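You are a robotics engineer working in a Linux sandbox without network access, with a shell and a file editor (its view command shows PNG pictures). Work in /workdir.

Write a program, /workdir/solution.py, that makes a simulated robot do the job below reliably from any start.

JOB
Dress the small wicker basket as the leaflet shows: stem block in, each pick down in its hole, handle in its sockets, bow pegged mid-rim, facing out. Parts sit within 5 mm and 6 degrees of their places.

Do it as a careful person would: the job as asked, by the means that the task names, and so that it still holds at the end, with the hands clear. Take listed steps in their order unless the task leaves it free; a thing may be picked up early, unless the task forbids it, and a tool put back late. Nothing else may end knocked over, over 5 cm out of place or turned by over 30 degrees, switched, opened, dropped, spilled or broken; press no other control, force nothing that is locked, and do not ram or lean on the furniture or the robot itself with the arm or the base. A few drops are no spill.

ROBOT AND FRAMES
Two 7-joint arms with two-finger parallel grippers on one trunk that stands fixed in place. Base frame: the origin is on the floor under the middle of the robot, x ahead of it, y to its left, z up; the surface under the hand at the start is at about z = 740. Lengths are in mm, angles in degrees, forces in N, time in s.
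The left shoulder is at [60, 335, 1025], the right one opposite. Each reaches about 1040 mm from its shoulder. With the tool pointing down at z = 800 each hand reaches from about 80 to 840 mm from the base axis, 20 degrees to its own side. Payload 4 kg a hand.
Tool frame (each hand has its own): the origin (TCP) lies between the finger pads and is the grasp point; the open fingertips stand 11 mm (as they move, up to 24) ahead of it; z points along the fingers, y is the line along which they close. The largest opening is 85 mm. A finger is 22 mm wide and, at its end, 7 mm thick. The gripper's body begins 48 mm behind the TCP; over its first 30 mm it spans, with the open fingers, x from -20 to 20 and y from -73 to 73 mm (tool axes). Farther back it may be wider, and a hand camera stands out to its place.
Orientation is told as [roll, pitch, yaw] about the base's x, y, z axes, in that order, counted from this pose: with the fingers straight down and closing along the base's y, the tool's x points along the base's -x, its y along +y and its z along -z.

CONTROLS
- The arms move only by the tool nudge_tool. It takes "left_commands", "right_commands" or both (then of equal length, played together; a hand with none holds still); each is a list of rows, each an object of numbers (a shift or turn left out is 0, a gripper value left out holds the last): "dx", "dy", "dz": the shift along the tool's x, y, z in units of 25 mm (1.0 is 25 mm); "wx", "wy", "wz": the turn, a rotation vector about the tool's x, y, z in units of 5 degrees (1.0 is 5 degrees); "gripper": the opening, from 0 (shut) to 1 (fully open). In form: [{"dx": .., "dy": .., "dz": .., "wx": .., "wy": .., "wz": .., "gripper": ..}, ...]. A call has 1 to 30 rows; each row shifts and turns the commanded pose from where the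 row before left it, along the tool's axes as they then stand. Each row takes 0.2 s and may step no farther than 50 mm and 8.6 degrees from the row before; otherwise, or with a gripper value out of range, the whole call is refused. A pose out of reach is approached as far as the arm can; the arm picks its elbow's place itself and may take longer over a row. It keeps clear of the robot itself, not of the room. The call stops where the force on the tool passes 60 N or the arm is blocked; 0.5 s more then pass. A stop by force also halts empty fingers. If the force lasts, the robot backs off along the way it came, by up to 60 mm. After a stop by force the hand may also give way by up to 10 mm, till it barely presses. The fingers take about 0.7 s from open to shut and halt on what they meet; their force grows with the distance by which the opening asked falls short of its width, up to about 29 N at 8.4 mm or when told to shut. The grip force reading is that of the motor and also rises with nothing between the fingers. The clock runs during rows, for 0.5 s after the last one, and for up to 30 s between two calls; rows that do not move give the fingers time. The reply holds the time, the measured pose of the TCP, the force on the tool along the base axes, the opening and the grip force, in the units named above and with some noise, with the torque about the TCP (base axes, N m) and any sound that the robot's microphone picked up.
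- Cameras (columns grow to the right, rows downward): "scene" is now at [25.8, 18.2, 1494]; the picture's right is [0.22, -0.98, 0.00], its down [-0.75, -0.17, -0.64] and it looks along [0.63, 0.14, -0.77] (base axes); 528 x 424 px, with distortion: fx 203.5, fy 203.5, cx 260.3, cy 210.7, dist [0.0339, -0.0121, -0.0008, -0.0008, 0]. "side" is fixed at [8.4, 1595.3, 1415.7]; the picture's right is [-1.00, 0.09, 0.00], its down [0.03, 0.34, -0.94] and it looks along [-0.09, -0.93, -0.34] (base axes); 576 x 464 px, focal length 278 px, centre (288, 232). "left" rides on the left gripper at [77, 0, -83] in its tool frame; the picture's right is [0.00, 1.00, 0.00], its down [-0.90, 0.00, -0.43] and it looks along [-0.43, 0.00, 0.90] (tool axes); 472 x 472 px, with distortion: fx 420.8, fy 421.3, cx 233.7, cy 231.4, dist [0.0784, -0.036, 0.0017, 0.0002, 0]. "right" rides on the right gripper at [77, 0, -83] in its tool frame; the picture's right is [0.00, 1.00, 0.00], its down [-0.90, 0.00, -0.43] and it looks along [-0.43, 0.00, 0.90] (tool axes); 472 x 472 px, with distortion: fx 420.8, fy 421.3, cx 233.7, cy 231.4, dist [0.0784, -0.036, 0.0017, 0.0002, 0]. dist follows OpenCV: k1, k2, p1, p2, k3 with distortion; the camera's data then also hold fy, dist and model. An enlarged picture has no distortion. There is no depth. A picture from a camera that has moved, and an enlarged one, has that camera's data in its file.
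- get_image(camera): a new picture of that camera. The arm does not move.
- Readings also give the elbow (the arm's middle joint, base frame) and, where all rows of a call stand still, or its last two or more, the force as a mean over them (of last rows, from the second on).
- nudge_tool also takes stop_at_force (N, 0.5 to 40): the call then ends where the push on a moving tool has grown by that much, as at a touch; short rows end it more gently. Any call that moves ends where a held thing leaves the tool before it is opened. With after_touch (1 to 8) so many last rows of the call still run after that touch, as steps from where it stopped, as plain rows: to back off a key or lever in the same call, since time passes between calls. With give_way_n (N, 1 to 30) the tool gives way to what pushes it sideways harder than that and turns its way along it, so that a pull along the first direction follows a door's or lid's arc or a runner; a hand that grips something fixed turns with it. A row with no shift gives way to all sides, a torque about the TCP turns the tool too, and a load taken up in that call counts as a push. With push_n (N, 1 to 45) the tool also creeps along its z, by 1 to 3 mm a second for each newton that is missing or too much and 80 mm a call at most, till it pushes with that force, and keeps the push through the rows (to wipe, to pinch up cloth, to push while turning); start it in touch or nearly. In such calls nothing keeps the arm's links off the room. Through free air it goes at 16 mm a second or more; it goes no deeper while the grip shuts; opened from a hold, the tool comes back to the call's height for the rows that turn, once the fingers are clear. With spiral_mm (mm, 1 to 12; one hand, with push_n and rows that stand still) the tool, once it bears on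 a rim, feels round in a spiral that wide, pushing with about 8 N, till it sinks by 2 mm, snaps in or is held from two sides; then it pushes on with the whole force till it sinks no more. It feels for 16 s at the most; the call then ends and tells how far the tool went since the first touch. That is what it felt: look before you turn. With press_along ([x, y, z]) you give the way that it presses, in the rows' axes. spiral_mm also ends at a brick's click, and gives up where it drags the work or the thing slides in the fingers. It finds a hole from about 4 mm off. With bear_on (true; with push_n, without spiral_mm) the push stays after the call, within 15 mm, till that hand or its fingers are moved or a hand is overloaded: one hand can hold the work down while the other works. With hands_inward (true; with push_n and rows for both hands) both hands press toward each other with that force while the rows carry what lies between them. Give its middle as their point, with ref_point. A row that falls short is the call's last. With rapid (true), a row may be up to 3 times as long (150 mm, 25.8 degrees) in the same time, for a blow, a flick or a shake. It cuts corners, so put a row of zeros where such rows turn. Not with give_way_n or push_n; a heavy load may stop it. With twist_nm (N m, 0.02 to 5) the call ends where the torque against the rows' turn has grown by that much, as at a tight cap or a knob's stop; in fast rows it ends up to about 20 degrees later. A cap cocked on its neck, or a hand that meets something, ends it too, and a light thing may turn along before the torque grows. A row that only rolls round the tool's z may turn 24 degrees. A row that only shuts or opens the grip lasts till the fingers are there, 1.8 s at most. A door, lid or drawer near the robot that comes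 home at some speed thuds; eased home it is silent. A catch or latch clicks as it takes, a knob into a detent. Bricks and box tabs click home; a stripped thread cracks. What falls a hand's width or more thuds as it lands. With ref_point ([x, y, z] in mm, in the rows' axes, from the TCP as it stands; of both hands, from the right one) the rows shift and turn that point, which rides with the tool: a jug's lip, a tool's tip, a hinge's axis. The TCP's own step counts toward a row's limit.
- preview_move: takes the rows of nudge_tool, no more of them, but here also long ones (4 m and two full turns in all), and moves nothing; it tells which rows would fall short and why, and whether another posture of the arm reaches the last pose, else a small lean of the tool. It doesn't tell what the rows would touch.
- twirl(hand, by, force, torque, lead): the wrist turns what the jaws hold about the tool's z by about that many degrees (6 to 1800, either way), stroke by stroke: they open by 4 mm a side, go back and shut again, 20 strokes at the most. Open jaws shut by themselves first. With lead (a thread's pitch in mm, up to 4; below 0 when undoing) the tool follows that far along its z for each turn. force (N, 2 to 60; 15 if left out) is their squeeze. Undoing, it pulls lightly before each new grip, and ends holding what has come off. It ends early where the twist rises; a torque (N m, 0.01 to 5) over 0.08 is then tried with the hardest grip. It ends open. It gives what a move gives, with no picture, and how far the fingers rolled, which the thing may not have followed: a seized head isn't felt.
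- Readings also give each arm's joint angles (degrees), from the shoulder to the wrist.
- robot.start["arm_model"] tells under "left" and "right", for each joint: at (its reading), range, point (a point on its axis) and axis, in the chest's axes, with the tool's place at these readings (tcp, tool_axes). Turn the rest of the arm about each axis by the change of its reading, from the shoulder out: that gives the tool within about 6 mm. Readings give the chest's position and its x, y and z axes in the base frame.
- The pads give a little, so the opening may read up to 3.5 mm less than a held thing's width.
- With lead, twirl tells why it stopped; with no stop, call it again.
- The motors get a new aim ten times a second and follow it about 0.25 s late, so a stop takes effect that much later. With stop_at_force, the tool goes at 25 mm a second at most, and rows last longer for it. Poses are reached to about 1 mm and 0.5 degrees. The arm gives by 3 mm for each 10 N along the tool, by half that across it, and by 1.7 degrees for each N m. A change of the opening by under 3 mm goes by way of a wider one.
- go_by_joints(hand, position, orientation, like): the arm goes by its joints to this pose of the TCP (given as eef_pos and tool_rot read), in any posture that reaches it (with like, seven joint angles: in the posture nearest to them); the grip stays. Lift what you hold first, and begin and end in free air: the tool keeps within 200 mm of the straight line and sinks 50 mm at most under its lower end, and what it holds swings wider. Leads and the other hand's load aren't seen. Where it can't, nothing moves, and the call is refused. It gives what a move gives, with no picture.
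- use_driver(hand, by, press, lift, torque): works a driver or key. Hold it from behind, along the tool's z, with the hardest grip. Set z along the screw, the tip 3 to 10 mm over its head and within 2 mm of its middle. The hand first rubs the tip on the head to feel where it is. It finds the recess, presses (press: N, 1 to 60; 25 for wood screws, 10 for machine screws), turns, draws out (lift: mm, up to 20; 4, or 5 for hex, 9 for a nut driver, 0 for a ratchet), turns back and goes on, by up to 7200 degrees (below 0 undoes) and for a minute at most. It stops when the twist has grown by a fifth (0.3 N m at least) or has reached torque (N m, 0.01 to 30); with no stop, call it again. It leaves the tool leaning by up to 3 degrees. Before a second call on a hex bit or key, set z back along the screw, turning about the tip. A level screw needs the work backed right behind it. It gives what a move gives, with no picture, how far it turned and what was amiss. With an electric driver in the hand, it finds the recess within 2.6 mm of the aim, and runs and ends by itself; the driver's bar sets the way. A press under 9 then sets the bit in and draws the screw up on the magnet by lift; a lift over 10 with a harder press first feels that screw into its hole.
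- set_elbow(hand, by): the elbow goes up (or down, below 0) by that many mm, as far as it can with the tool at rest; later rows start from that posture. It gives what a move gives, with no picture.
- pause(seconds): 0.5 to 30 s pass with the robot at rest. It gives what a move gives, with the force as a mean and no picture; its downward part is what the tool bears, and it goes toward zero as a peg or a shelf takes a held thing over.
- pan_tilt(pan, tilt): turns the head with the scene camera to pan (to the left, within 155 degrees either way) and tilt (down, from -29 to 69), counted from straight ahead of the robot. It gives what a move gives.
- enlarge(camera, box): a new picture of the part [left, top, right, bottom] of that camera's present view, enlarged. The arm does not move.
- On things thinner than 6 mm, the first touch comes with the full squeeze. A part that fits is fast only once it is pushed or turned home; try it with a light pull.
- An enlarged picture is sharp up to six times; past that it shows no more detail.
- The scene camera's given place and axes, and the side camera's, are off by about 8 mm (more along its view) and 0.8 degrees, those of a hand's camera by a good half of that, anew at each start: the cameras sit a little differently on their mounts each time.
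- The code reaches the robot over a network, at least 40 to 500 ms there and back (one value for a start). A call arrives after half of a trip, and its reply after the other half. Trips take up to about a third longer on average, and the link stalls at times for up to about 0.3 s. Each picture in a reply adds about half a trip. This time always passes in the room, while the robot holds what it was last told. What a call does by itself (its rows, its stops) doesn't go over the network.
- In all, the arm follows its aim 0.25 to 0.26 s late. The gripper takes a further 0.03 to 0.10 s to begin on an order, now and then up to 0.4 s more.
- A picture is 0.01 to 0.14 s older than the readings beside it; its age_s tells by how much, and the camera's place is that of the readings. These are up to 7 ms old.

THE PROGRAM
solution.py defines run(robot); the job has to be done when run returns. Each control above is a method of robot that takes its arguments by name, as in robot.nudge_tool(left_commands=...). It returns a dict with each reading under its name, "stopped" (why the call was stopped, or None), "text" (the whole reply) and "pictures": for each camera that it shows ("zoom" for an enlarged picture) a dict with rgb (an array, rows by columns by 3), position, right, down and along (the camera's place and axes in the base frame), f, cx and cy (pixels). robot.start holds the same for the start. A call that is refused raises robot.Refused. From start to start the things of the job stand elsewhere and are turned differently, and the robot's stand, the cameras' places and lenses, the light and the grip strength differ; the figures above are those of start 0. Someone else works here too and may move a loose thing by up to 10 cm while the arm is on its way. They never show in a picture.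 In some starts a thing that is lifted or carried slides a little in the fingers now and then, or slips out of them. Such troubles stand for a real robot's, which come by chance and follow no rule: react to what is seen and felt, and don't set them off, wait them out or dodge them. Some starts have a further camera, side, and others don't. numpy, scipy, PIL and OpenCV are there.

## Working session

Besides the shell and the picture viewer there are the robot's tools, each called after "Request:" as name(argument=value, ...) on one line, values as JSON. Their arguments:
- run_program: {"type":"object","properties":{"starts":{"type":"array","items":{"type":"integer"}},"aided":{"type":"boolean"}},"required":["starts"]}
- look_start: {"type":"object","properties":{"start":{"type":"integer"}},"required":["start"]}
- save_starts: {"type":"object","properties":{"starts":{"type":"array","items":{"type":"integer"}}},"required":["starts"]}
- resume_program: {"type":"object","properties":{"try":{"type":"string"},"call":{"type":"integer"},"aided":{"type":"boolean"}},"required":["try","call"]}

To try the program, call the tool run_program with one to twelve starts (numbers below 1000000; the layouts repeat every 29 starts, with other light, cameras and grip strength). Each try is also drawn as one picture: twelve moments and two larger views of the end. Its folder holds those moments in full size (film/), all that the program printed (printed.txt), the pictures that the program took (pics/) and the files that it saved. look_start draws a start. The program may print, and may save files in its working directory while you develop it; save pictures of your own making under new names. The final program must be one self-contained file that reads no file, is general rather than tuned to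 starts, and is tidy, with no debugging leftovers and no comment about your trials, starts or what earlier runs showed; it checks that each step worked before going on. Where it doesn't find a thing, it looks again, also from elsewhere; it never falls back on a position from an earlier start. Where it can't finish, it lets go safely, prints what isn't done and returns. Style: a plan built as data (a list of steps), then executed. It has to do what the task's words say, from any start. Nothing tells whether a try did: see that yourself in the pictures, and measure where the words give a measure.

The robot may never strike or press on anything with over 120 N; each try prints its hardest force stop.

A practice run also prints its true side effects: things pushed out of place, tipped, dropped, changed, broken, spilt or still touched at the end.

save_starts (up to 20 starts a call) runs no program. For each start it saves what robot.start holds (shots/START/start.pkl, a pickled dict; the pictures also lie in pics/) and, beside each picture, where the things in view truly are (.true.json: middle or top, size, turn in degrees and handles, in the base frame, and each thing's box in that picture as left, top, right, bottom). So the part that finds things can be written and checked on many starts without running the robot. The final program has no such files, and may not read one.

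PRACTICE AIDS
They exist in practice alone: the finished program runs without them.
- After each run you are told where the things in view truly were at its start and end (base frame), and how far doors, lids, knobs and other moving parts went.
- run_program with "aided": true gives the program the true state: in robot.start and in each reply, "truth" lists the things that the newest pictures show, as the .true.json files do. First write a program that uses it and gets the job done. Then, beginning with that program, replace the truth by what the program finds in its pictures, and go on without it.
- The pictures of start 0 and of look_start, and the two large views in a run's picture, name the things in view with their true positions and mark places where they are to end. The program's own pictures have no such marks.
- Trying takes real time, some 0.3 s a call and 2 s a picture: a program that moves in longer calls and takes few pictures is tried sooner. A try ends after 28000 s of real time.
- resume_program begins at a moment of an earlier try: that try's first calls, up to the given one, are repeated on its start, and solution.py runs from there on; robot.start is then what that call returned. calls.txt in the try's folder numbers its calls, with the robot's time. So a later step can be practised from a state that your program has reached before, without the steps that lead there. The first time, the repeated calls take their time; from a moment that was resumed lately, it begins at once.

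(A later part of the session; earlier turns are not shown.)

Request:
run_program(starts=[9], aided=true)

```text
start 9: the program ran to its end; ended at 348 s after 249 calls; force stops 0; side effects: none; picture: runs/023_start9/film.png
truly, at the start (base frame, mm): small wicker basket middle [549.0, 57.0, 795.0], turned -93.0 degrees; drilled stem block middle [401.0, 35.0, 762.0], turned -87.0 degrees; red berry pick middle [495.0, -241.0, 827.0], turned -90.0 degrees; cotton boll pick middle [420.0, 283.0, 825.0], turned -90.0 degrees; yellow star pick middle [421.0, -164.0, 833.0], turned -90.0 degrees; yellow star pick middle [496.0, 360.0, 833.0], turned -90.0 degrees; cotton boll pick middle [420.0, -241.0, 825.0], turned -90.0 degrees; red berry pick middle [421.0, 359.0, 827.0], turned -90.0 degrees; eucalyptus pick middle [494.0, 283.0, 835.0], turned -90.0 degrees; willow leaf pick middle [569.0, -164.0, 853.0], turned -90.0 degrees; willow leaf pick middle [569.0, 360.0, 853.0], turned -90.0 degrees; willow leaf pick middle [569.0, -240.0, 853.0], turned -90.0 degrees; willow leaf pick middle [569.0, 285.0, 853.0], turned -90.0 degrees; eucalyptus pick middle [494.0, -165.0, 835.0], turned -90.0 degrees; twisted basket handle middle [555.0, 458.0, 849.0], turned 0.0 degrees; pegged gingham bow middle [539.0, -338.0, 826.0], turned -90.0 degrees
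truly, at the end (base frame, mm): small wicker basket middle [549.0, 58.0, 795.0], turned -92.0 degrees; drilled stem block middle [440.0, 43.0, 762.0], turned -77.0 degrees; red berry pick middle [497.0, -240.0, 827.0], turned -94.0 degrees; cotton boll pick middle [420.0, 283.0, 825.0], turned -90.0 degrees; yellow star pick middle [421.0, -164.0, 833.0], turned -90.0 degrees; yellow star pick middle [496.0, 360.0, 833.0], turned -90.0 degrees; cotton boll pick middle [419.0, -242.0, 824.0], turned -92.0 degrees; red berry pick middle [421.0, 359.0, 827.0], turned -90.0 degrees; eucalyptus pick middle [494.0, 283.0, 835.0], turned -90.0 degrees; willow leaf pick middle [569.0, -164.0, 853.0], turned -90.0 degrees; willow leaf pick middle [569.0, 360.0, 853.0], turned -90.0 degrees; willow leaf pick middle [572.0, -239.0, 853.0], turned -87.0 degrees; willow leaf pick middle [569.0, 285.0, 853.0], turned -90.0 degrees; eucalyptus pick middle [494.0, -165.0, 835.0], turned -90.0 degrees; twisted basket handle middle [555.0, 458.0, 849.0], turned 0.0 degrees; pegged gingham bow middle [489.0, 58.0, 824.0], turned -92.0 degrees
```

```bash
cd /workdir && sed -n '/basket/,$p' runs/023*/out.txt | sed 's/, \[82.0, 36.0, 116.0\]//' | cut -c1-150
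```

```text
 109 basket [548.7  56.8 740. ] -3.26 0.98
 109 start [([539.0, -338.0, 826.0], 1, -90.0)] 85.10
 126 willow 38.30 38.30 22.7
 130 probe in [[54.7 -3.2  1.2] [ 4.5  0.2 -2.4]] 29.89
 134 probe free [[ 0.8 -0.2  3. ] [ 2.6  0.7 -3.4]] -0.81
 134 [([569.0, -164.0, 853.0], 1), ([569.0, -242.0, 888.0], 1)]
 136 back True [-0.2  0.1 31.5]
 148 berry 29.50 29.50 22.8
 152 probe in [[ 35.   -2.4   1.6] [-29.1   2.3  -1.7]] 1.16
 156 probe free [[-2.   0.1  3.3] [-1.  -0.2 -2.8]] 0.46
 156 [([496.0, -241.0, 862.0], 0)]
 161 back True [0.1 0.3 1.1]
 174 STOP nudge_tool stopped in row 1 (right hand): the held thing left the tool; the commanded pose is now the measured one
 174 cotton 21.10 22.30 4.3
 178 probe in [[12.8 -1.2  2.9] [-9.5  0.6 -2.9]] -1.97
 182 probe free [[-4.3  0.3  2.9] [-1.2  0.4 -3. ]] 0.81
 182 [([420.0, -241.0, 860.0], 0)]
 186 back True [0.8 0.5 0.3]
 198 cotton 16.00 15.60 22.5
 202 probe in [[27.1 -1.6  2.3] [-7.6  0.5 -2.6]] -2.49
 206 probe free [[ 1.5  0.   3.5] [-0.8 -0.5 -2.9]] 1.80
 206 [([421.0, -240.0, 860.0], 1)]
 209 back True [ 0.2 -0.8 29.3]
 223 star 37.50 37.50 22.4
 227 probe in [[ 23.   -1.4   1.9] [-30.    1.4  -2.1]] 12.51
 231 probe free [[-3.  -0.7  3. ] [ 1.2 -1.  -3. ]] 0.81
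 231 [([421.0, -165.0, 870.0], 1)]
 235 back False [ 0.6  0.5 -0.7]
 249 gripped bow 16.80 22.8 [ 0.9  0.3 -0.5]
 252 held 0 16 [([537.0, -339.0, 896.0], 1, -91.0)] 16.80
 252 seat [492.8  60.  850. ] -3.26
 270 over [([482.0, 60.0, 885.0], 3, -107.0)] 16.80
 273 in True [ 1.2 -0.2 36. ] [ 0.5 -0.2  0.6] [-2. -6. -2.]
 273 in [([483.0, 60.0, 863.0], 3, -107.0)] 16.80
 275 in True [ 0.3  0.9 35.3] [ 0.8 -0.8  0.9] [-3. -4.  1.]
 275 in [([483.0, 60.0, 863.0], 3, -107.0)] 16.80
 279 released [([489.0, 56.0, 824.0], 6, -92.0)] 22.70
 283 [([549.0, 58.0, 795.0], 0, -92.0)]
 295 gripped bow 17.20 23.2 [ 0.2 -0.1 -0.1]
 298 held 40 19 [([488.0, 55.0, 894.0], 4, -92.0)] 17.20
 298 seat [492.8  60.  850. ] -3.26
 300 over [([487.0, 56.0, 882.0], 5, -92.0)] 17.20
 306 in True [-0.2 -0.4  0. ] [0.3 0.  0.8] [ 1.  0. -1.]
 306 in [([488.0, 55.0, 824.0], 4, -92.0)] 17.20
 307 in True [-0.  -0.7  0. ] [ 0.7 -1.5  1.5] [-4. -5.  0.]
 307 in [([486.0, 54.0, 824.0], 3, -91.0)] 16.80
 312 released [([489.0, 55.0, 824.0], 9, -92.0)] 23.10
 316 [([549.0, 58.0, 795.0], 0, -92.0)]
 327 gripped bow 16.40 22.9 [-0.7  0.4  0.5]
 330 held -40 19 [([488.0, 56.0, 894.0], 3, -90.0)] 16.40
 330 seat [492.8  60.  850. ] -3.26
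 332 over [([488.0, 57.0, 883.0], 3, -90.0)] 16.40
 337 in True [-0.3 -0.  -0.2] [-0.2  0.1  0.7] [ 2. -3.  1.]
 337 in [([487.0, 57.0, 825.0], 3, -90.0)] 16.40
 339 in True [-0.3  0.1 -0.2] [0.1 0.1 1.7] [ 2.  0. -4.]
 339 in [([487.0, 57.0, 825.0], 3, -90.0)] 16.40
 343 released [([489.0, 58.0, 824.0], 9, -92.0)] 23.10
 347 [([549.0, 58.0, 795.0], 0, -92.0)]
```

```bash
cd /workdir && ls && wc -l src/*.py dev/*.py && cat mk.sh && cat src/a_base.py src/b_robot.py
```

```text
dev
mk.sh
pics
runs
shots
solution.py
src
start0
tmp
  164 src/a_base.py
  160 src/b_robot.py
  134 src/c_parts.py
  232 src/d_vision.py
  185 src/e_room.py
  376 src/f_job.py
   17 dev/e1.py
   31 dev/e10.py
   17 dev/e11.py
   45 dev/e12.py
   29 dev/e2.py
   22 dev/e3.py
   31 dev/e4.py
   46 dev/e5.py
   25 dev/e6.py
   39 dev/e7.py
   37 dev/e8.py
   28 dev/e9.py
   67 dev/lib0.py
   56 dev/log.py
 1741 total
#!/bin/bash
# mk.sh [RUN STEP]
cd /workdir; cat src/*.py dev/log.py ${DEV:-dev/e10.py} > solution.py
if [ -n "$1" ]; then sed -i "s/^RESUME=None/RESUME=('$1',$2)/" solution.py; fi
python -c "import ast;ast.parse(open('solution.py').read())"
"""Dress the small wicker basket: stem block, twelve picks, handle and bow.

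Lengths are in mm and angles in degrees. A pose is a 4 x 4 matrix in the base frame.
"""
import itertools
from dataclasses import dataclass
from functools import cached_property

import cv2
import numpy as np
from scipy import ndimage
from scipy.optimize import least_squares
from scipy.spatial.transform import Rotation


class Trouble(Exception):
    """A step did not work."""


class Slipped(Trouble):
    """The held thing has left the fingers."""


# ---------------------------------------------------------------- geometry

UP = np.array([0.0, 0.0, 1.0])
TOOL_DOWN = np.diag([-1.0, 1.0, -1.0])


def norm(vectors):
    return np.linalg.norm(vectors, axis=-1)


def unit(vector):
    return np.asarray(vector, float) / np.linalg.norm(vector)


def wrap(angle, period=360):
    return (angle + period / 2) % period - period / 2


def heading(vector):
    return np.degrees(np.arctan2(vector[1], vector[0]))


def level(angle):
    """The level unit vector with this heading."""
    return np.array([np.cos(np.radians(angle)), np.sin(np.radians(angle)), 0.0])


def spin(vector):
    return Rotation.from_rotvec(vector, degrees=True).as_matrix()


def spin_of(matrix):
    return Rotation.from_matrix(matrix).as_rotvec(degrees=True)


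def pose_of(place, axes=np.eye(3)):
    pose = np.eye(4)
    pose[:3, :3], pose[:3, 3] = axes, place
    return pose


def standing(x, y, z, yaw):
    """The pose of an upright thing."""
    return pose_of([x, y, z], spin(UP * yaw))


def yaw_of(pose):
    return heading(pose[:3, 0])


def inverse(pose):
    return np.linalg.inv(pose)


def placed(pose, points):
    return np.asarray(points, float) @ pose[:3, :3].T + pose[:3, 3]


def shifted(pose, shift):
    return pose_of(pose[:3, 3] + shift, pose[:3, :3])


def between(first, second, share):
    turn = spin_of(first[:3, :3].T @ second[:3, :3])
    return pose_of(first[:3, 3] * (1 - share) + second[:3, 3] * share,
                   first[:3, :3] @ spin(turn * share))


def leaning(toward, tilt, roll=0):
    """Tool axes: fingers down but swung toward a heading, the hand's camera on that side."""
    swing = Rotation.from_euler("ZYZ", [toward, -tilt, roll], degrees=True)
    return swing.as_matrix() @ np.diag([1.0, -1.0, -1.0])


def grid(first, second):
    """All pairs of two ranges, as an array of rows by columns by 2."""
    return np.stack(np.meshgrid(first, second, indexing="ij"), -1)


def at_height(points, z):
    points = np.asarray(points, float)
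    return np.concatenate([points[..., :2], np.full(points.shape[:-1] + (1,), z, float)], -1)


# ---------------------------------------------------------------- pictures

class View:
    """A picture with its camera; `mount` corrects the camera's given place and axes."""

    def __init__(self, picture, mount=np.zeros(6)):
        self.picture = picture
        self.rgb = np.ascontiguousarray(picture["rgb"][..., :3])
        given = np.array([picture[key] for key in ("right", "down", "along")], float).T
        left, _, right = np.linalg.svd(given)
        given = left @ right
        self.place = np.asarray(picture["position"], float) + given @ mount[:3]
        self.axes = given @ spin(mount[3:])
        self.focal = np.array([picture["f"], picture.get("fy", picture["f"])], float)
        self.middle = np.array([picture["cx"], picture["cy"]], float)
        self.size = np.array(self.rgb.shape[1::-1])
        self.lens = picture.get("dist")

    @cached_property
    def cast(self):
        """The warmth of the coolest stretch of the picture, which is the table's paint."""
        coarse = self.rgb[::6, ::6].reshape(-1, 3) + 4.0
        coarse = coarse[coarse.max(1) >= np.percentile(coarse.max(1), 30)]
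        return np.percentile(np.log(coarse[:, 0] / coarse[:, 2]), 10)

    def project(self, points):
        local = (np.asarray(points, float) - self.place) @ self.axes
        depth = np.maximum(local[..., 2], 1.0)
        x, y = local[..., 0] / depth, local[..., 1] / depth
        if self.lens is not None:
            k1, k2, p1, p2, k3 = self.lens
            rr = np.minimum(x * x + y * y, 3.0)
            gain = 1 + rr * (k1 + rr * (k2 + rr * k3))
            x, y = (x * gain + 2 * p1 * x * y + p2 * (rr + 2 * x * x),
                    y * gain + 2 * p2 * x * y + p1 * (rr + 2 * y * y))
        return np.stack([x, y], -1) * self.focal + self.middle

    def shows(self, points, border=3):
        pixels = self.project(points)
        return np.all((pixels > border) & (pixels < self.size - 1 - border), -1)

    def colours(self, points):
        """The colours seen at an array of points."""
        pixels = self.project(points)
        image = self.rgb.astype(np.float32)
        return np.stack([ndimage.map_coordinates(image[..., channel], [pixels[..., 1], pixels[..., 0]],
                                                 order=1, mode="nearest")
                         for channel in range(3)], -1)

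    def tones(self, points):
        """Warmth (0 on the table's paint, 0.8 on wood), greenness and lightness."""
        red, green, blue = np.moveaxis(np.log(self.colours(points) + 4), -1, 0)
        return np.stack([red - blue - self.cast, green - (red + blue) / 2, (red + green + blue) / 3], -1)

    def wood(self, points):
        """From 0 where the table or something grey is seen to 1 where wood or wicker is."""
        return np.clip((self.tones(points)[..., 0] - 0.3) / 0.35, 0, 1)


# ---------------------------------------------------------------- the robot

FULL_OPENING = 85.0
CAMERA_PLACE = np.array([77.0, 0.0, -83.0])
CAMERA_ALONG = np.array([-0.4292, 0.0, 0.9032])
CAMERA_DOWN_TILT = 25
EASY_POSTURE = [0, 10, 0, 80, 0, 90, 0]


class Rig:
    """The robot, its newest readings and what is known of its cameras' mounts."""

    def __init__(self, robot):
        self.robot = robot
        self.reading = dict(robot.start)
        self.scene_frame = robot.start["pictures"]["scene"]
        self.arms = [Arm(self, "left", 1), Arm(self, "right", -1)]

    def call(self, control, **arguments):
        try:
            reply = getattr(self.robot, control)(**arguments)
        except self.robot.Refused as refusal:
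            raise Trouble(f"{control} was refused: {refusal}") from refusal
        self.reading.update(reply)
        return reply

    def picture(self, camera, box=None):
        if box is None:
            return self.call("get_image", camera=camera)["pictures"][camera]
        return self.call("enlarge", camera=camera, box=box)["pictures"]["zoom"]

    def scene_view(self, points, mount=np.zeros(6)):
        """The head camera's picture, enlarged round these points."""
        whole = View(self.scene_frame, mount)
        pixels = whole.project(np.reshape(points, (-1, 3)))
        low, high = pixels.min(0), pixels.max(0)
        half = whole.size * np.clip(np.max((high - low + 4) / whole.size), 1 / 6, 1) / 2
        middle = np.clip((low + high) / 2, half, whole.size - half)
        box = [int(round(edge)) for edge in (*(middle - half), *(middle + half))]
        return View(self.picture("scene", box), mount)


class Arm:
    def __init__(self, rig, name, side):
        self.rig, self.name, self.side = rig, name, side
        self.shoulder = np.array([60.0, 335.0 * side, 1025.0])
        self.rest = pose_of([340, 500 * side, 1150], leaning(0, 10))
        self.mount = np.zeros(6)
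        self.scene_mount = np.zeros(6)
        self.aim = self.pose
        self.opening = FULL_OPENING
        self.held = None
        self.hold = None

    def read(self, key):
        return np.array(self.rig.reading[f"{self.name}_{key}"], float)

    @property
    def pose(self):
        turn = Rotation.from_euler("xyz", self.read("tool_rot"), degrees=True)
        return pose_of(self.read("eef_pos"), turn.as_matrix() @ TOOL_DOWN)

    @property
    def width(self):
        return float(self.read("gripper_width"))

    def reach(self, pose):
        """How far inside the arm's easy range a pose lies, roughly in mm."""
        span = pose[:3, 3] - 310 * pose[:3, 2] - self.shoulder
        distance = norm(span)
        if not 250 < distance < 730:
            return min(720 - distance, distance - 290)
        foot = (421 ** 2 - 314 ** 2 + distance ** 2) / (2 * distance)
        elbow = span / distance * foot + unit(UP - span * span[2] / distance ** 2) * np.sqrt(421 ** 2 - foot ** 2)
        forearm = unit(span - elbow)
        bend = np.degrees(np.arccos(forearm @ pose[:3, 2]))
        roll = np.degrees(np.arccos(np.clip(unit(np.cross(pose[:3, 2], forearm)) @ pose[:3, 1], -1, 1)))
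        return min(720 - distance, distance - 290, 5 * (112 - bend), 5 * (bend - 15), 3 * (160 - roll))

    def rows(self, path, step, turn):
        rows, last = [], self.aim
        for pose in path:
            shift = pose[:3, 3] - last[:3, 3]
            swing = spin_of(last[:3, :3].T @ pose[:3, :3])
            count = int(np.ceil(max(norm(shift) / step, norm(swing[:2]) / turn, norm(swing) / 8.4, 1)))
            if norm(shift) < 0.1 and norm(swing[:2]) < 0.01:
                count = int(abs(swing[2]) / 20) + 1
            for index in range(count):
                axes = last[:3, :3] @ spin(swing * index / count)
                values = np.r_[shift @ axes / 25, swing / 5] / count
                rows.append(dict(zip(("dx", "dy", "dz", "wx", "wy", "wz"), np.round(values, 4).tolist())))
            last = pose
        return rows

    def send(self, rows, **options):
        """Plays rows and tells why they were stopped, if they were."""
        for first in range(0, len(rows), 30):
            reply = self.rig.call("nudge_tool", **{f"{self.name}_commands": rows[first:first + 30]},
                                  **options)
            if reply["stopped"]:
                self.aim = self.pose
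                self.check_hold(reply["stopped"])
                return reply["stopped"]
        return None

    def check_hold(self, stop=None):
        if self.held and ("left the" in (stop or "") or self.width < 0.4 * GRASPS[self.held.kind].width):
            raise Slipped(f"the {self.held.kind} left the fingers")

    def move(self, *path, step=45, turn=8):
        """Moves through free air."""
        stop = self.send(self.rows(path, step, turn))
        if stop or norm(self.pose[:3, 3] - path[-1][:3, 3]) > 15:
            self.aim = self.pose
            raise Trouble(f"the {self.name} hand did not arrive: {stop}")
        self.aim = path[-1]
        self.check_hold()

    def feel(self, goal, force, step=5):
        """Moves slowly toward a pose and tells whether a touch ended the move."""
        if self.send(self.rows([goal], step, 2), stop_at_force=force):
            return True
        self.aim = goal
        return False

    def joints_to(self, pose, posture):
        angles = Rotation.from_matrix(pose[:3, :3] @ TOOL_DOWN).as_euler("xyz", degrees=True)
        reply = self.rig.call("go_by_joints", hand=self.name, position=pose[:3, 3].tolist(),
                              orientation=angles.tolist(), like=list(posture))
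        self.aim = self.pose if reply["stopped"] else pose
        self.check_hold(reply["stopped"])

    def settle(self, pose, points=np.zeros(3), tolerance=0.6):
        """Takes up a near pose exactly, judged by points that ride with the tool."""
        aim = pose
        for _ in range(4):
            self.joints_to(aim, self.read("joint angles").tolist())
            errors = np.atleast_2d(placed(pose, points) - placed(self.pose, points))
            if norm(errors[:, :2]).max() < tolerance:
                return
            aim = shifted(aim, 0.6 * errors.mean(0))

    def grip(self, opening):
        self.opening = float(np.clip(opening, 0, FULL_OPENING))
        self.send([{"gripper": self.opening / FULL_OPENING}])
        return self.width

    def view(self, zoom=1):
        box = None
        if zoom > 1:
            half = int(236 / zoom)
            box = [236 - half, 236 - half, 236 + half, 236 + half]
        return View(self.rig.picture(self.name, box), self.mount)


def viewing(point, distance, axes):
    """The tool pose at which the hand's camera looks at a point."""
    return pose_of(point - axes @ (CAMERA_PLACE + CAMERA_ALONG * distance), axes)
```

```bash
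cd /workdir && cat src/c_parts.py src/d_vision.py
```

```text
# ---------------------------------------------------------------- the kit
# A thing's frame has its origin at the middle of its foot; x points from front to back.

TABLE = 740.0
BLOCK = np.array([56.0, 252.0, 45.0])
RACK = np.array([190.0, 116.0, 40.0])
HOLDER = np.array([312.0, 36.0, 34.0])
STAND = np.array([60.0, 90.0, 12.0])

BLOCK_HOLES = np.array([(18, 94.5 - 42 * index, 45) for index in range(6)]
                       + [(-18, 115.5 - 42 * index, 45) for index in range(6)])
RACK_HOLES = np.array([(x, y, 10.0) for x in (-75, 0, 75) for y in (-38, 38)])

RIM_TOP, RIM_RADIUS, RIM_STRAIGHT = 110.0, 56.0, 98.0
BASKET_FLOOR = 6.0
SOCKETS = np.array([(0, 141.0, 105.0), (0, -141.0, 105.0)])
HEAD_TONES = {"berry": (1.25, -0.44), "cotton": (0.3, 0.02), "star": (1.35, 0.29),
              "eucalyptus": (0.0, 0.2), "willow": (0.92, 0.53), None: (0.82, 0.08)}
LENGTHS = {"berry": 155, "cotton": 149, "star": 166, "eucalyptus": 171, "willow": 205}
HOLE_DEPTH = 35.0
LEAFLET = (["eucalyptus"] + ["willow"] * 4 + ["eucalyptus"]
           + ["berry", "cotton", "star", "star", "cotton", "berry"])
HANDLE_TOP, HANDLE_SPAN, HANDLE_IN_HOLDER, SOCKET_DEPTH = 195.0, 141.0, 8.0, 30.0
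KNOB = 24.0
BOW_ON_STAND = 111.0


def rectangle(size, grow=0.0, pitch=4.0):
    """Points along the outline of a box's top, and the outward directions there."""
    points, normals = [], []
    for axis, sign in itertools.product((0, 1), (-1, 1)):
        normal, along = np.eye(3)[axis] * sign, np.eye(3)[1 - axis]
        reach = size[1 - axis] / 2 + grow - pitch
        for offset in np.linspace(-reach, reach, int(2 * reach / pitch) + 1):
            points.append(normal * (size[axis] / 2 + grow) + along * offset + UP * size[2])
            normals.append(normal)
    return np.array(points), np.array(normals)


def oval(radius, z, pitch=4.0):
    """Points along the basket's rim at this radius, and the outward directions there."""
    points, normals = [], []
    for sign in (-1, 1):
        for y in np.arange(-RIM_STRAIGHT, RIM_STRAIGHT, pitch):
            points.append([sign * radius, sign * y, z])
            normals.append([sign, 0, 0])
        for angle in np.arange(0, 180, np.degrees(pitch / radius)):
            points.append(sign * (level(angle) * radius + [0, RIM_STRAIGHT, 0]) + UP * z)
            normals.append(sign * level(angle))
    return np.array(points), np.array(normals, float)


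def filled(size, pitch=4.0):
    """Points all over a box's top."""
    spans = [np.linspace(-side / 2 + pitch / 2, side / 2 - pitch / 2, int(side / pitch)) for side in size[:2]]
    return at_height(grid(*spans).reshape(-1, 2), size[2])


def balls(points, radius):
    points = np.reshape(points, (-1, 3))
    return np.c_[points, np.full(len(points), radius, float)]


def box_balls(size, radius=10):
    return balls(filled(size, 1.6 * radius) - UP * radius, radius)


def pick_balls(kind, head):
    stem = balls([UP * z for z in range(4, LENGTHS[kind] - 25, 10)], 4)
    return np.vstack([stem, [(0, y, LENGTHS[kind] - depth, radius) for y, depth, radius in head]])


def handle_balls():
    arch = [(HANDLE_SPAN * np.cos(angle), 0, 50 + (HANDLE_TOP - 50) * np.sin(angle) ** 0.8)
            for angle in np.linspace(0, np.pi, 46)[1:-1]]
    legs = [(x, 0, z) for x in (-HANDLE_SPAN, HANDLE_SPAN) for z in range(6, 62, 9)]
    return balls(arch + legs, 7)


# Each thing as a heap of balls (x, y, z, radius). The bow's origin is the top of its peg's slot.
SHAPES = {
    "block": box_balls(BLOCK), "rack": box_balls(RACK), "holder": box_balls(HOLDER),
    "stand": np.vstack([box_balls(STAND, 8),
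                        balls([(0, y, z) for y in range(-24, 25, 12) for z in range(21, 106, 12)], 7)]),
    "basket": np.vstack([balls(oval(RIM_RADIUS, RIM_TOP - 6, 6)[0], 6)]
                        + [balls(oval(RIM_RADIUS - 2, z, 14)[0], 7) for z in (85, 60, 35, 12)]),
    "handle": handle_balls(),
    "bow": np.vstack([balls([UP * KNOB], 9), balls([(x, 0, z) for x in (-8, 8) for z in range(-45, 10, 9)], 6),
                      balls([(-16, y, z) for y in range(-32, 33, 16) for z in (-20, -38, -56, -74)], 9)]),
    "willow": pick_balls("willow", [(0, 12, 9), (0, 28, 19), (0, 44, 20), (0, 60, 20), (0, 78, 16)]),
    "eucalyptus": pick_balls("eucalyptus", [(0, 16, 16), (0, 33, 18.5), (0, 52, 18)]),
    "berry": pick_balls("berry", [(0, 17, 16.5), (0, 25, 15)]),
    "cotton": pick_balls("cotton", [(0, 16.5, 16.5)]),
    "star": pick_balls("star", [(0, 4, 4), (0, 11, 6), (0, 20, 7), (-8, 17, 6), (8, 17, 6),
                                (-15, 15, 4), (15, 15, 4), (-9, 31, 5), (9, 31, 5)]),
}


@dataclass
class Grasp:
    """Where a thing is pinched, in its own frame, and how."""
    point: tuple
    width: float
    ahead: float
    headings: tuple
    room: float = 16
    squeeze: float = FULL_OPENING


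ALL_ROUND = tuple(range(-100, 101, 10))
GRASPS = {
    "block": Grasp((0, 0, 42), 56, 14, (-90, 90), room=10),
    "willow": Grasp((0, 0, 180), 40, 12, ALL_ROUND),
    "eucalyptus": Grasp((0, 0, 149), 36, 14, ALL_ROUND),
    "berry": Grasp((0, 0, 138), 33, 15, ALL_ROUND),
    "cotton": Grasp((0, 0, 132), 33, 15, ALL_ROUND, squeeze=13),
    "star": Grasp((0, 0, 151), 38, 15, (0,)),
    "handle": Grasp((0, 0, HANDLE_TOP), 14, 10, (0, 180)),
    "bow": Grasp((0, 0, KNOB), 17, 14, ALL_ROUND),
}


@dataclass(eq=False)
class Thing:
    kind: str
    pose: np.ndarray
    support: "Thing" = None
    done: bool = False

    def balls(self, pose=None):
        shape = SHAPES[self.kind]
        return np.c_[placed(self.pose if pose is None else pose, shape[:, :3]), shape[:, 3]]


# ---------------------------------------------------------------- finding things

WORK_AREA = ((220, 880), (-520, 720))


def box_marks(size):
    """Marks of a wooden box: (heights at which wood is looked for, points, weight)."""
    heights = (3, size[2])
    return [(heights, filled(size), 1), (heights, rectangle(size, 10)[0], -1)]


def ring(radius, angles):
    return np.array([level(angle) * radius for angle in angles])


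MARKS = {
    "block": box_marks(BLOCK),
    "rack": box_marks(RACK),
    "holder": box_marks(HOLDER),
    "basket": [((104,), oval(RIM_RADIUS, 0)[0], 0.7), ((104, 30), oval(RIM_RADIUS - 22, 0)[0], 0.3),
               ((104, 5), oval(RIM_RADIUS + 18, 0)[0], -1)],
    "stand": [((STAND[2],), filled(STAND), 0.5), ((3, STAND[2]), rectangle(STAND, 10)[0], -0.5),
              ((135,), ring(4, range(0, 360, 60)), 0.5), ((135,), ring(20, range(-80, 81, 20)), -0.5)],
}


def best_places(layers, cells, yaws, count, allowed=True):
    """The best (score, x, y, yaw) for layers of (map over the cells, points, weight)."""
    pitch = cells[1, 0, 0] - cells[0, 0, 0]
    scores = np.zeros((len(yaws),) + cells.shape[:2], np.float32)
    for score, yaw in zip(scores, yaws):
        for image, points, weight in layers:
            offsets = np.rint((points @ spin(UP * yaw).T)[:, :2] / pitch).astype(int)
            half = np.abs(offsets).max(0)
            kernel = np.zeros(2 * half + 1, np.float32)
            np.add.at(kernel, tuple((offsets + half).T), weight / len(points))
            score += cv2.filter2D(image.astype(np.float32), -1, kernel, borderType=cv2.BORDER_REPLICATE)
    best, places = np.where(allowed, scores.max(0), -9), []
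    for _ in range(count):
        index = np.unravel_index(best.argmax(), best.shape)
        places.append((float(best[index]), *cells[index], yaws[scores[:, index[0], index[1]].argmax()]))
        best[norm(cells - cells[index]) < 90] = -9
    return places


def candidates(views, name, count=3, area=WORK_AREA, yaws=np.arange(-90, 90, 3.0)):
    """Rough poses of a thing on the table, as (score, pose), the best first."""
    cells = grid(np.arange(*area[0], 4.0), np.arange(*area[1], 4.0))

    def wood_at(z):
        points = at_height(cells, TABLE + z)
        seen = np.array([view.shows(points) for view in views])
        return ((seen * [view.wood(points) for view in views]).sum(0) + 0.005) / (seen.sum(0) + 0.01)

    layers = [(np.min([wood_at(z) for z in heights], 0), points, weight)
              for heights, points, weight in MARKS[name]]
    return [(score, standing(x, y, TABLE, yaw))
            for score, x, y, yaw in best_places(layers, cells, yaws, count)]


def fit_level(pose, misfit, scale):
    """The upright pose near the given one with the least misfit, and what misfit remains."""
    def posed(values):
        return standing(values[0], values[1], pose[2, 3], values[2])

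    start = np.array([pose[0, 3], pose[1, 3], yaw_of(pose)])
    fit = least_squares(lambda values: np.r_[misfit(posed(values)).ravel(), (values - start) * 0.01],
                        start, loss="cauchy", f_scale=scale)
    return posed(fit.x), misfit(posed(fit.x))


def fit_outline(view, pose, outline):
    """Fits an outline to the edge of the wood; gives the pose and the share of it that fits."""
    points, normals = outline
    for reach in (14, 5, 3):
        offsets = np.arange(-reach - 3, reach + 3.1, 0.5)
        lines = placed(pose, points[:, None] + normals[:, None] * offsets[:, None])
        colours = view.colours(lines)
        warmth = (colours[..., 0] - colours[..., 2] * np.exp(view.cast + 0.15)).clip(0)
        warmth /= np.percentile(warmth, 85) + 1
        fall = -ndimage.gaussian_filter1d(warmth, 2, axis=1, order=1)[:, 6:-6]
        peak = fall.argmax(1)
        near = np.abs(np.arange(fall.shape[1]) - peak[:, None]) <= 3
        weights = near * fall.clip(1e-6) ** 2
        edges = points + normals * ((weights @ offsets[6:-6]) / weights.sum(1))[:, None]
        found = (fall.max(1) > 0.04) & view.shows(lines[:, 0]) & view.shows(lines[:, -1])
        if found.sum() < 10:
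            return pose, 0.0
        edges = placed(pose, edges[found])
        pose, misfit = fit_level(pose, lambda trial: np.sum(
            (placed(inverse(trial), edges) - points[found]) * normals[found], 1), reach / 4)
    return pose, float(np.sum(np.abs(misfit) < 1.5) / len(points))


def dark_spot(view, point, radius):
    """The middle of the round dark spot on wood that lies near this point, or None."""
    span = np.arange(-radius - 4, radius + 4.1, 0.25)
    offsets = at_height(grid(span, span), 0)
    distance = norm(offsets)
    if not view.shows(point + offsets[[0, 0, -1, -1], [0, -1, 0, -1]]).all():
        return None
    for _ in range(4):
        red = view.colours(point + offsets)[..., 0] + 1
        around = red[(distance > radius + 2) & (distance < radius + 3.2)]
        light, floor = np.median(around), np.percentile(red[distance < radius + 1], 8)
        dark = np.clip(((light - red) / max(light - floor, 1) - 0.35) / 0.3, 0, 1) * (distance < radius + 2)
        if floor > 0.7 * light or dark.sum() < 10:
            return None
        point = point + np.tensordot(dark, offsets, 2) / dark.sum()
    size = np.sqrt(dark.sum() / np.pi) * 0.25
    clean = np.percentile(around, 8) > (light + floor) / 2
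    return point if clean and 0.7 < size / radius < 1.35 else None


def block_holes(view, pose, reach, swing, among=range(12)):
    """The block's holes that are seen near a rough pose of it, by their numbers."""
    span = np.arange(-130 - reach, 130 + reach, 1.0)
    cells = grid(span + pose[0, 3], span + pose[1, 3])
    light = np.log(view.colours(at_height(cells, pose[2, 3] + BLOCK[2]))[..., 0] + 10)
    around = np.min([np.roll(light, np.rint(shift[:2]).astype(int), (0, 1))
                     for shift in ring(7, range(0, 360, 45))], 0)
    spots = cv2.GaussianBlur(np.clip(around - light, 0, 0.6), (0, 0), 1.5)
    yaws = yaw_of(pose) + np.arange(-swing, swing + 0.1, 1.0)
    allowed = norm(cells - pose[:2, 3]) <= reach
    _, x, y, yaw = best_places([(spots, BLOCK_HOLES[list(among)], 1)], cells, yaws, 1, allowed)[0]
    pose = standing(x, y, pose[2, 3], yaw)
    holes = {index: dark_spot(view, placed(pose, BLOCK_HOLES[index]), 3.3) for index in among}
    return {index: hole for index, hole in holes.items() if hole is not None}


def fit_block(pose, holes, slack=2):
    """The block's pose from its holes, and how many of them agree with it."""
    if len(holes) < 2:
        return pose, 0
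    model, seen = BLOCK_HOLES[list(holes)], np.array(list(holes.values()))
    pose = shifted(pose, at_height(np.median(seen - placed(pose, model), 0), 0))
    pose, misfit = fit_level(pose, lambda trial: (placed(trial, model) - seen)[:, :2], 1.5)
    return pose, int(np.sum(norm(misfit) < slack))


def head_kind(view, foot, yaw):
    """The kind of pick that stands with its foot here, or None."""
    patch = at_height(grid(np.arange(-4, 4.1), np.arange(-9, 9.1)).reshape(-1, 2), 0) @ spin(UP * yaw).T
    tones = np.array(list(HEAD_TONES.values()))
    votes = {}
    for kind, length in LENGTHS.items():
        seen = view.tones(foot + patch + UP * (length - 18))[:, None, :2]
        nearest = norm((seen - tones) * [1, 2]).argmin(1)
        votes[kind] = np.mean(nearest == list(HEAD_TONES).index(kind))
    kind = max(votes, key=votes.get)
    return kind, votes[kind]


def find_rod(view, tip, axis, radius, length, reach):
    """A brown rod before the table, near its expected tip and axis: two points of it, or None."""
    sight = unit(view.place - tip)
    side = unit(np.cross(axis, sight))
    ups, across = np.arange(-reach - 10, length, 0.5), np.arange(-reach - 14, reach + 14, 0.25)
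    colours = view.colours(tip + ups[:, None, None] * axis + across[:, None] * side)
    warmth = (colours[..., 0] - colours[..., 2] * np.exp(view.cast + 0.1)) / np.median(colours[..., 2])
    brown = np.clip(warmth / 0.25, 0, 1)
    core = ndimage.uniform_filter1d(brown, int(6 * radius) | 1, axis=1)
    flank = int(4 * (2 * radius + 3))
    ridge = core - np.maximum(np.roll(core, flank, 1), np.roll(core, -flank, 1))

    def along_line(image, offsets):
        columns = np.rint((offsets - across[0]) * 4).astype(int).clip(0, len(across) - 1)
        return image[np.arange(len(ups)), columns]

    ends = grid(np.arange(-reach, reach + 0.1), np.arange(-reach, reach + 0.1)).reshape(-1, 2)
    ends = ends[np.abs(ends[:, 0] - ends[:, 1]) <= 0.3 * length]
    lines = ends[:, :1] + (ends[:, 1:] - ends[:, :1]) * ups / length
    line = lines[along_line(ridge, lines)[:, ups > 0].mean(1).argmax()]
    evidence = np.cumsum((along_line(ridge, line) - 0.3)[::-1])[::-1]
    if evidence.max() < 0.25 * length:
        return None
    rows = (along_line(ridge, line) > 0.4) & (ups > ups[evidence.argmax()] + 4)
    if rows.sum() < 16:
        return None
    for _ in range(2):
        weights = brown[rows] * (np.abs(across - line[rows, None]) < radius + 3.5) + 1e-9
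        middles = weights @ across / weights.sum(1)
        good = np.abs(middles - line[rows]) <= max(0.4, np.percentile(np.abs(middles - line[rows]), 80))
        slope, offset = np.polyfit(ups[rows][good], middles[good], 1)
        line = offset + slope * ups
    strength = along_line(ndimage.uniform_filter1d(warmth, int(4 * radius) | 1, axis=1), line)
    first = np.flatnonzero(rows)[:16]
    evidence = np.cumsum((strength - 0.4 * np.median(strength[first]))[::-1])[::-1]
    end = ups[np.where(np.abs(ups - ups[first[0]] + 4) < 8, evidence, -np.inf).argmax()]
    end += 0.5 * radius * abs(sight @ axis) / np.sqrt(1 - (sight @ axis) ** 2)
    return [tip + axis * up + side * (offset + slope * up) for up in (end, length)]


def fit_hold(hold, pinch, sightings):
    """Refits a held thing's pose in the hand to sightings of its rods.

    A sighting is (tool pose, camera place, the rod's tip in the thing's frame, the two points seen).
    Gives the pose and the worst misfit.
    """
    def posed(values):
        turn = spin(values[3:6])
        return hold @ pose_of(pinch + values[:3] - turn @ pinch, turn)

    def misfits(values):
        errors = []
        for tool, camera, tip, (low, high) in sightings:
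            side = unit(np.cross(high - low, camera - low))
            up = unit(np.cross(camera - low, side))
            foot, top = placed(tool @ posed(values), [tip, tip + UP * norm(high - low)])
            errors += [(foot - low) @ side - values[6], ((foot - low) @ up - values[7]) / 2,
                       ((top - high) @ side - values[6]) * min(1, norm(high - low) / 80)]
        return np.array(errors)

    leeway = np.array([4, 4, 4, 8, 8, 8, 0.8, 1.5])
    fit = least_squares(lambda values: np.r_[misfits(values) / 0.3, values / leeway], np.zeros(8))
    return posed(fit.x), float(np.abs(misfits(fit.x)).max())


def fit_mount(block, sightings, leeway):
    """Fits a camera's mount and the block's pose to sightings (picture, holes' numbers, pixels)."""
    def posed(values):
        return standing(*(block[:3, 3] + values[6:9]), yaw_of(block) + values[9])

    def misfits(values):
        return np.concatenate([View(picture, values[:6]).project(placed(posed(values), BLOCK_HOLES[numbers]))
                               - pixels for picture, numbers, pixels in sightings]).ravel()

    fit = least_squares(lambda values: np.r_[misfits(values), 0.3 * values / leeway], np.zeros(10),
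                        x_scale=leeway, loss="soft_l1", f_scale=0.7)
    return fit.x[:6], posed(fit.x), float(np.std(misfits(fit.x)))
```

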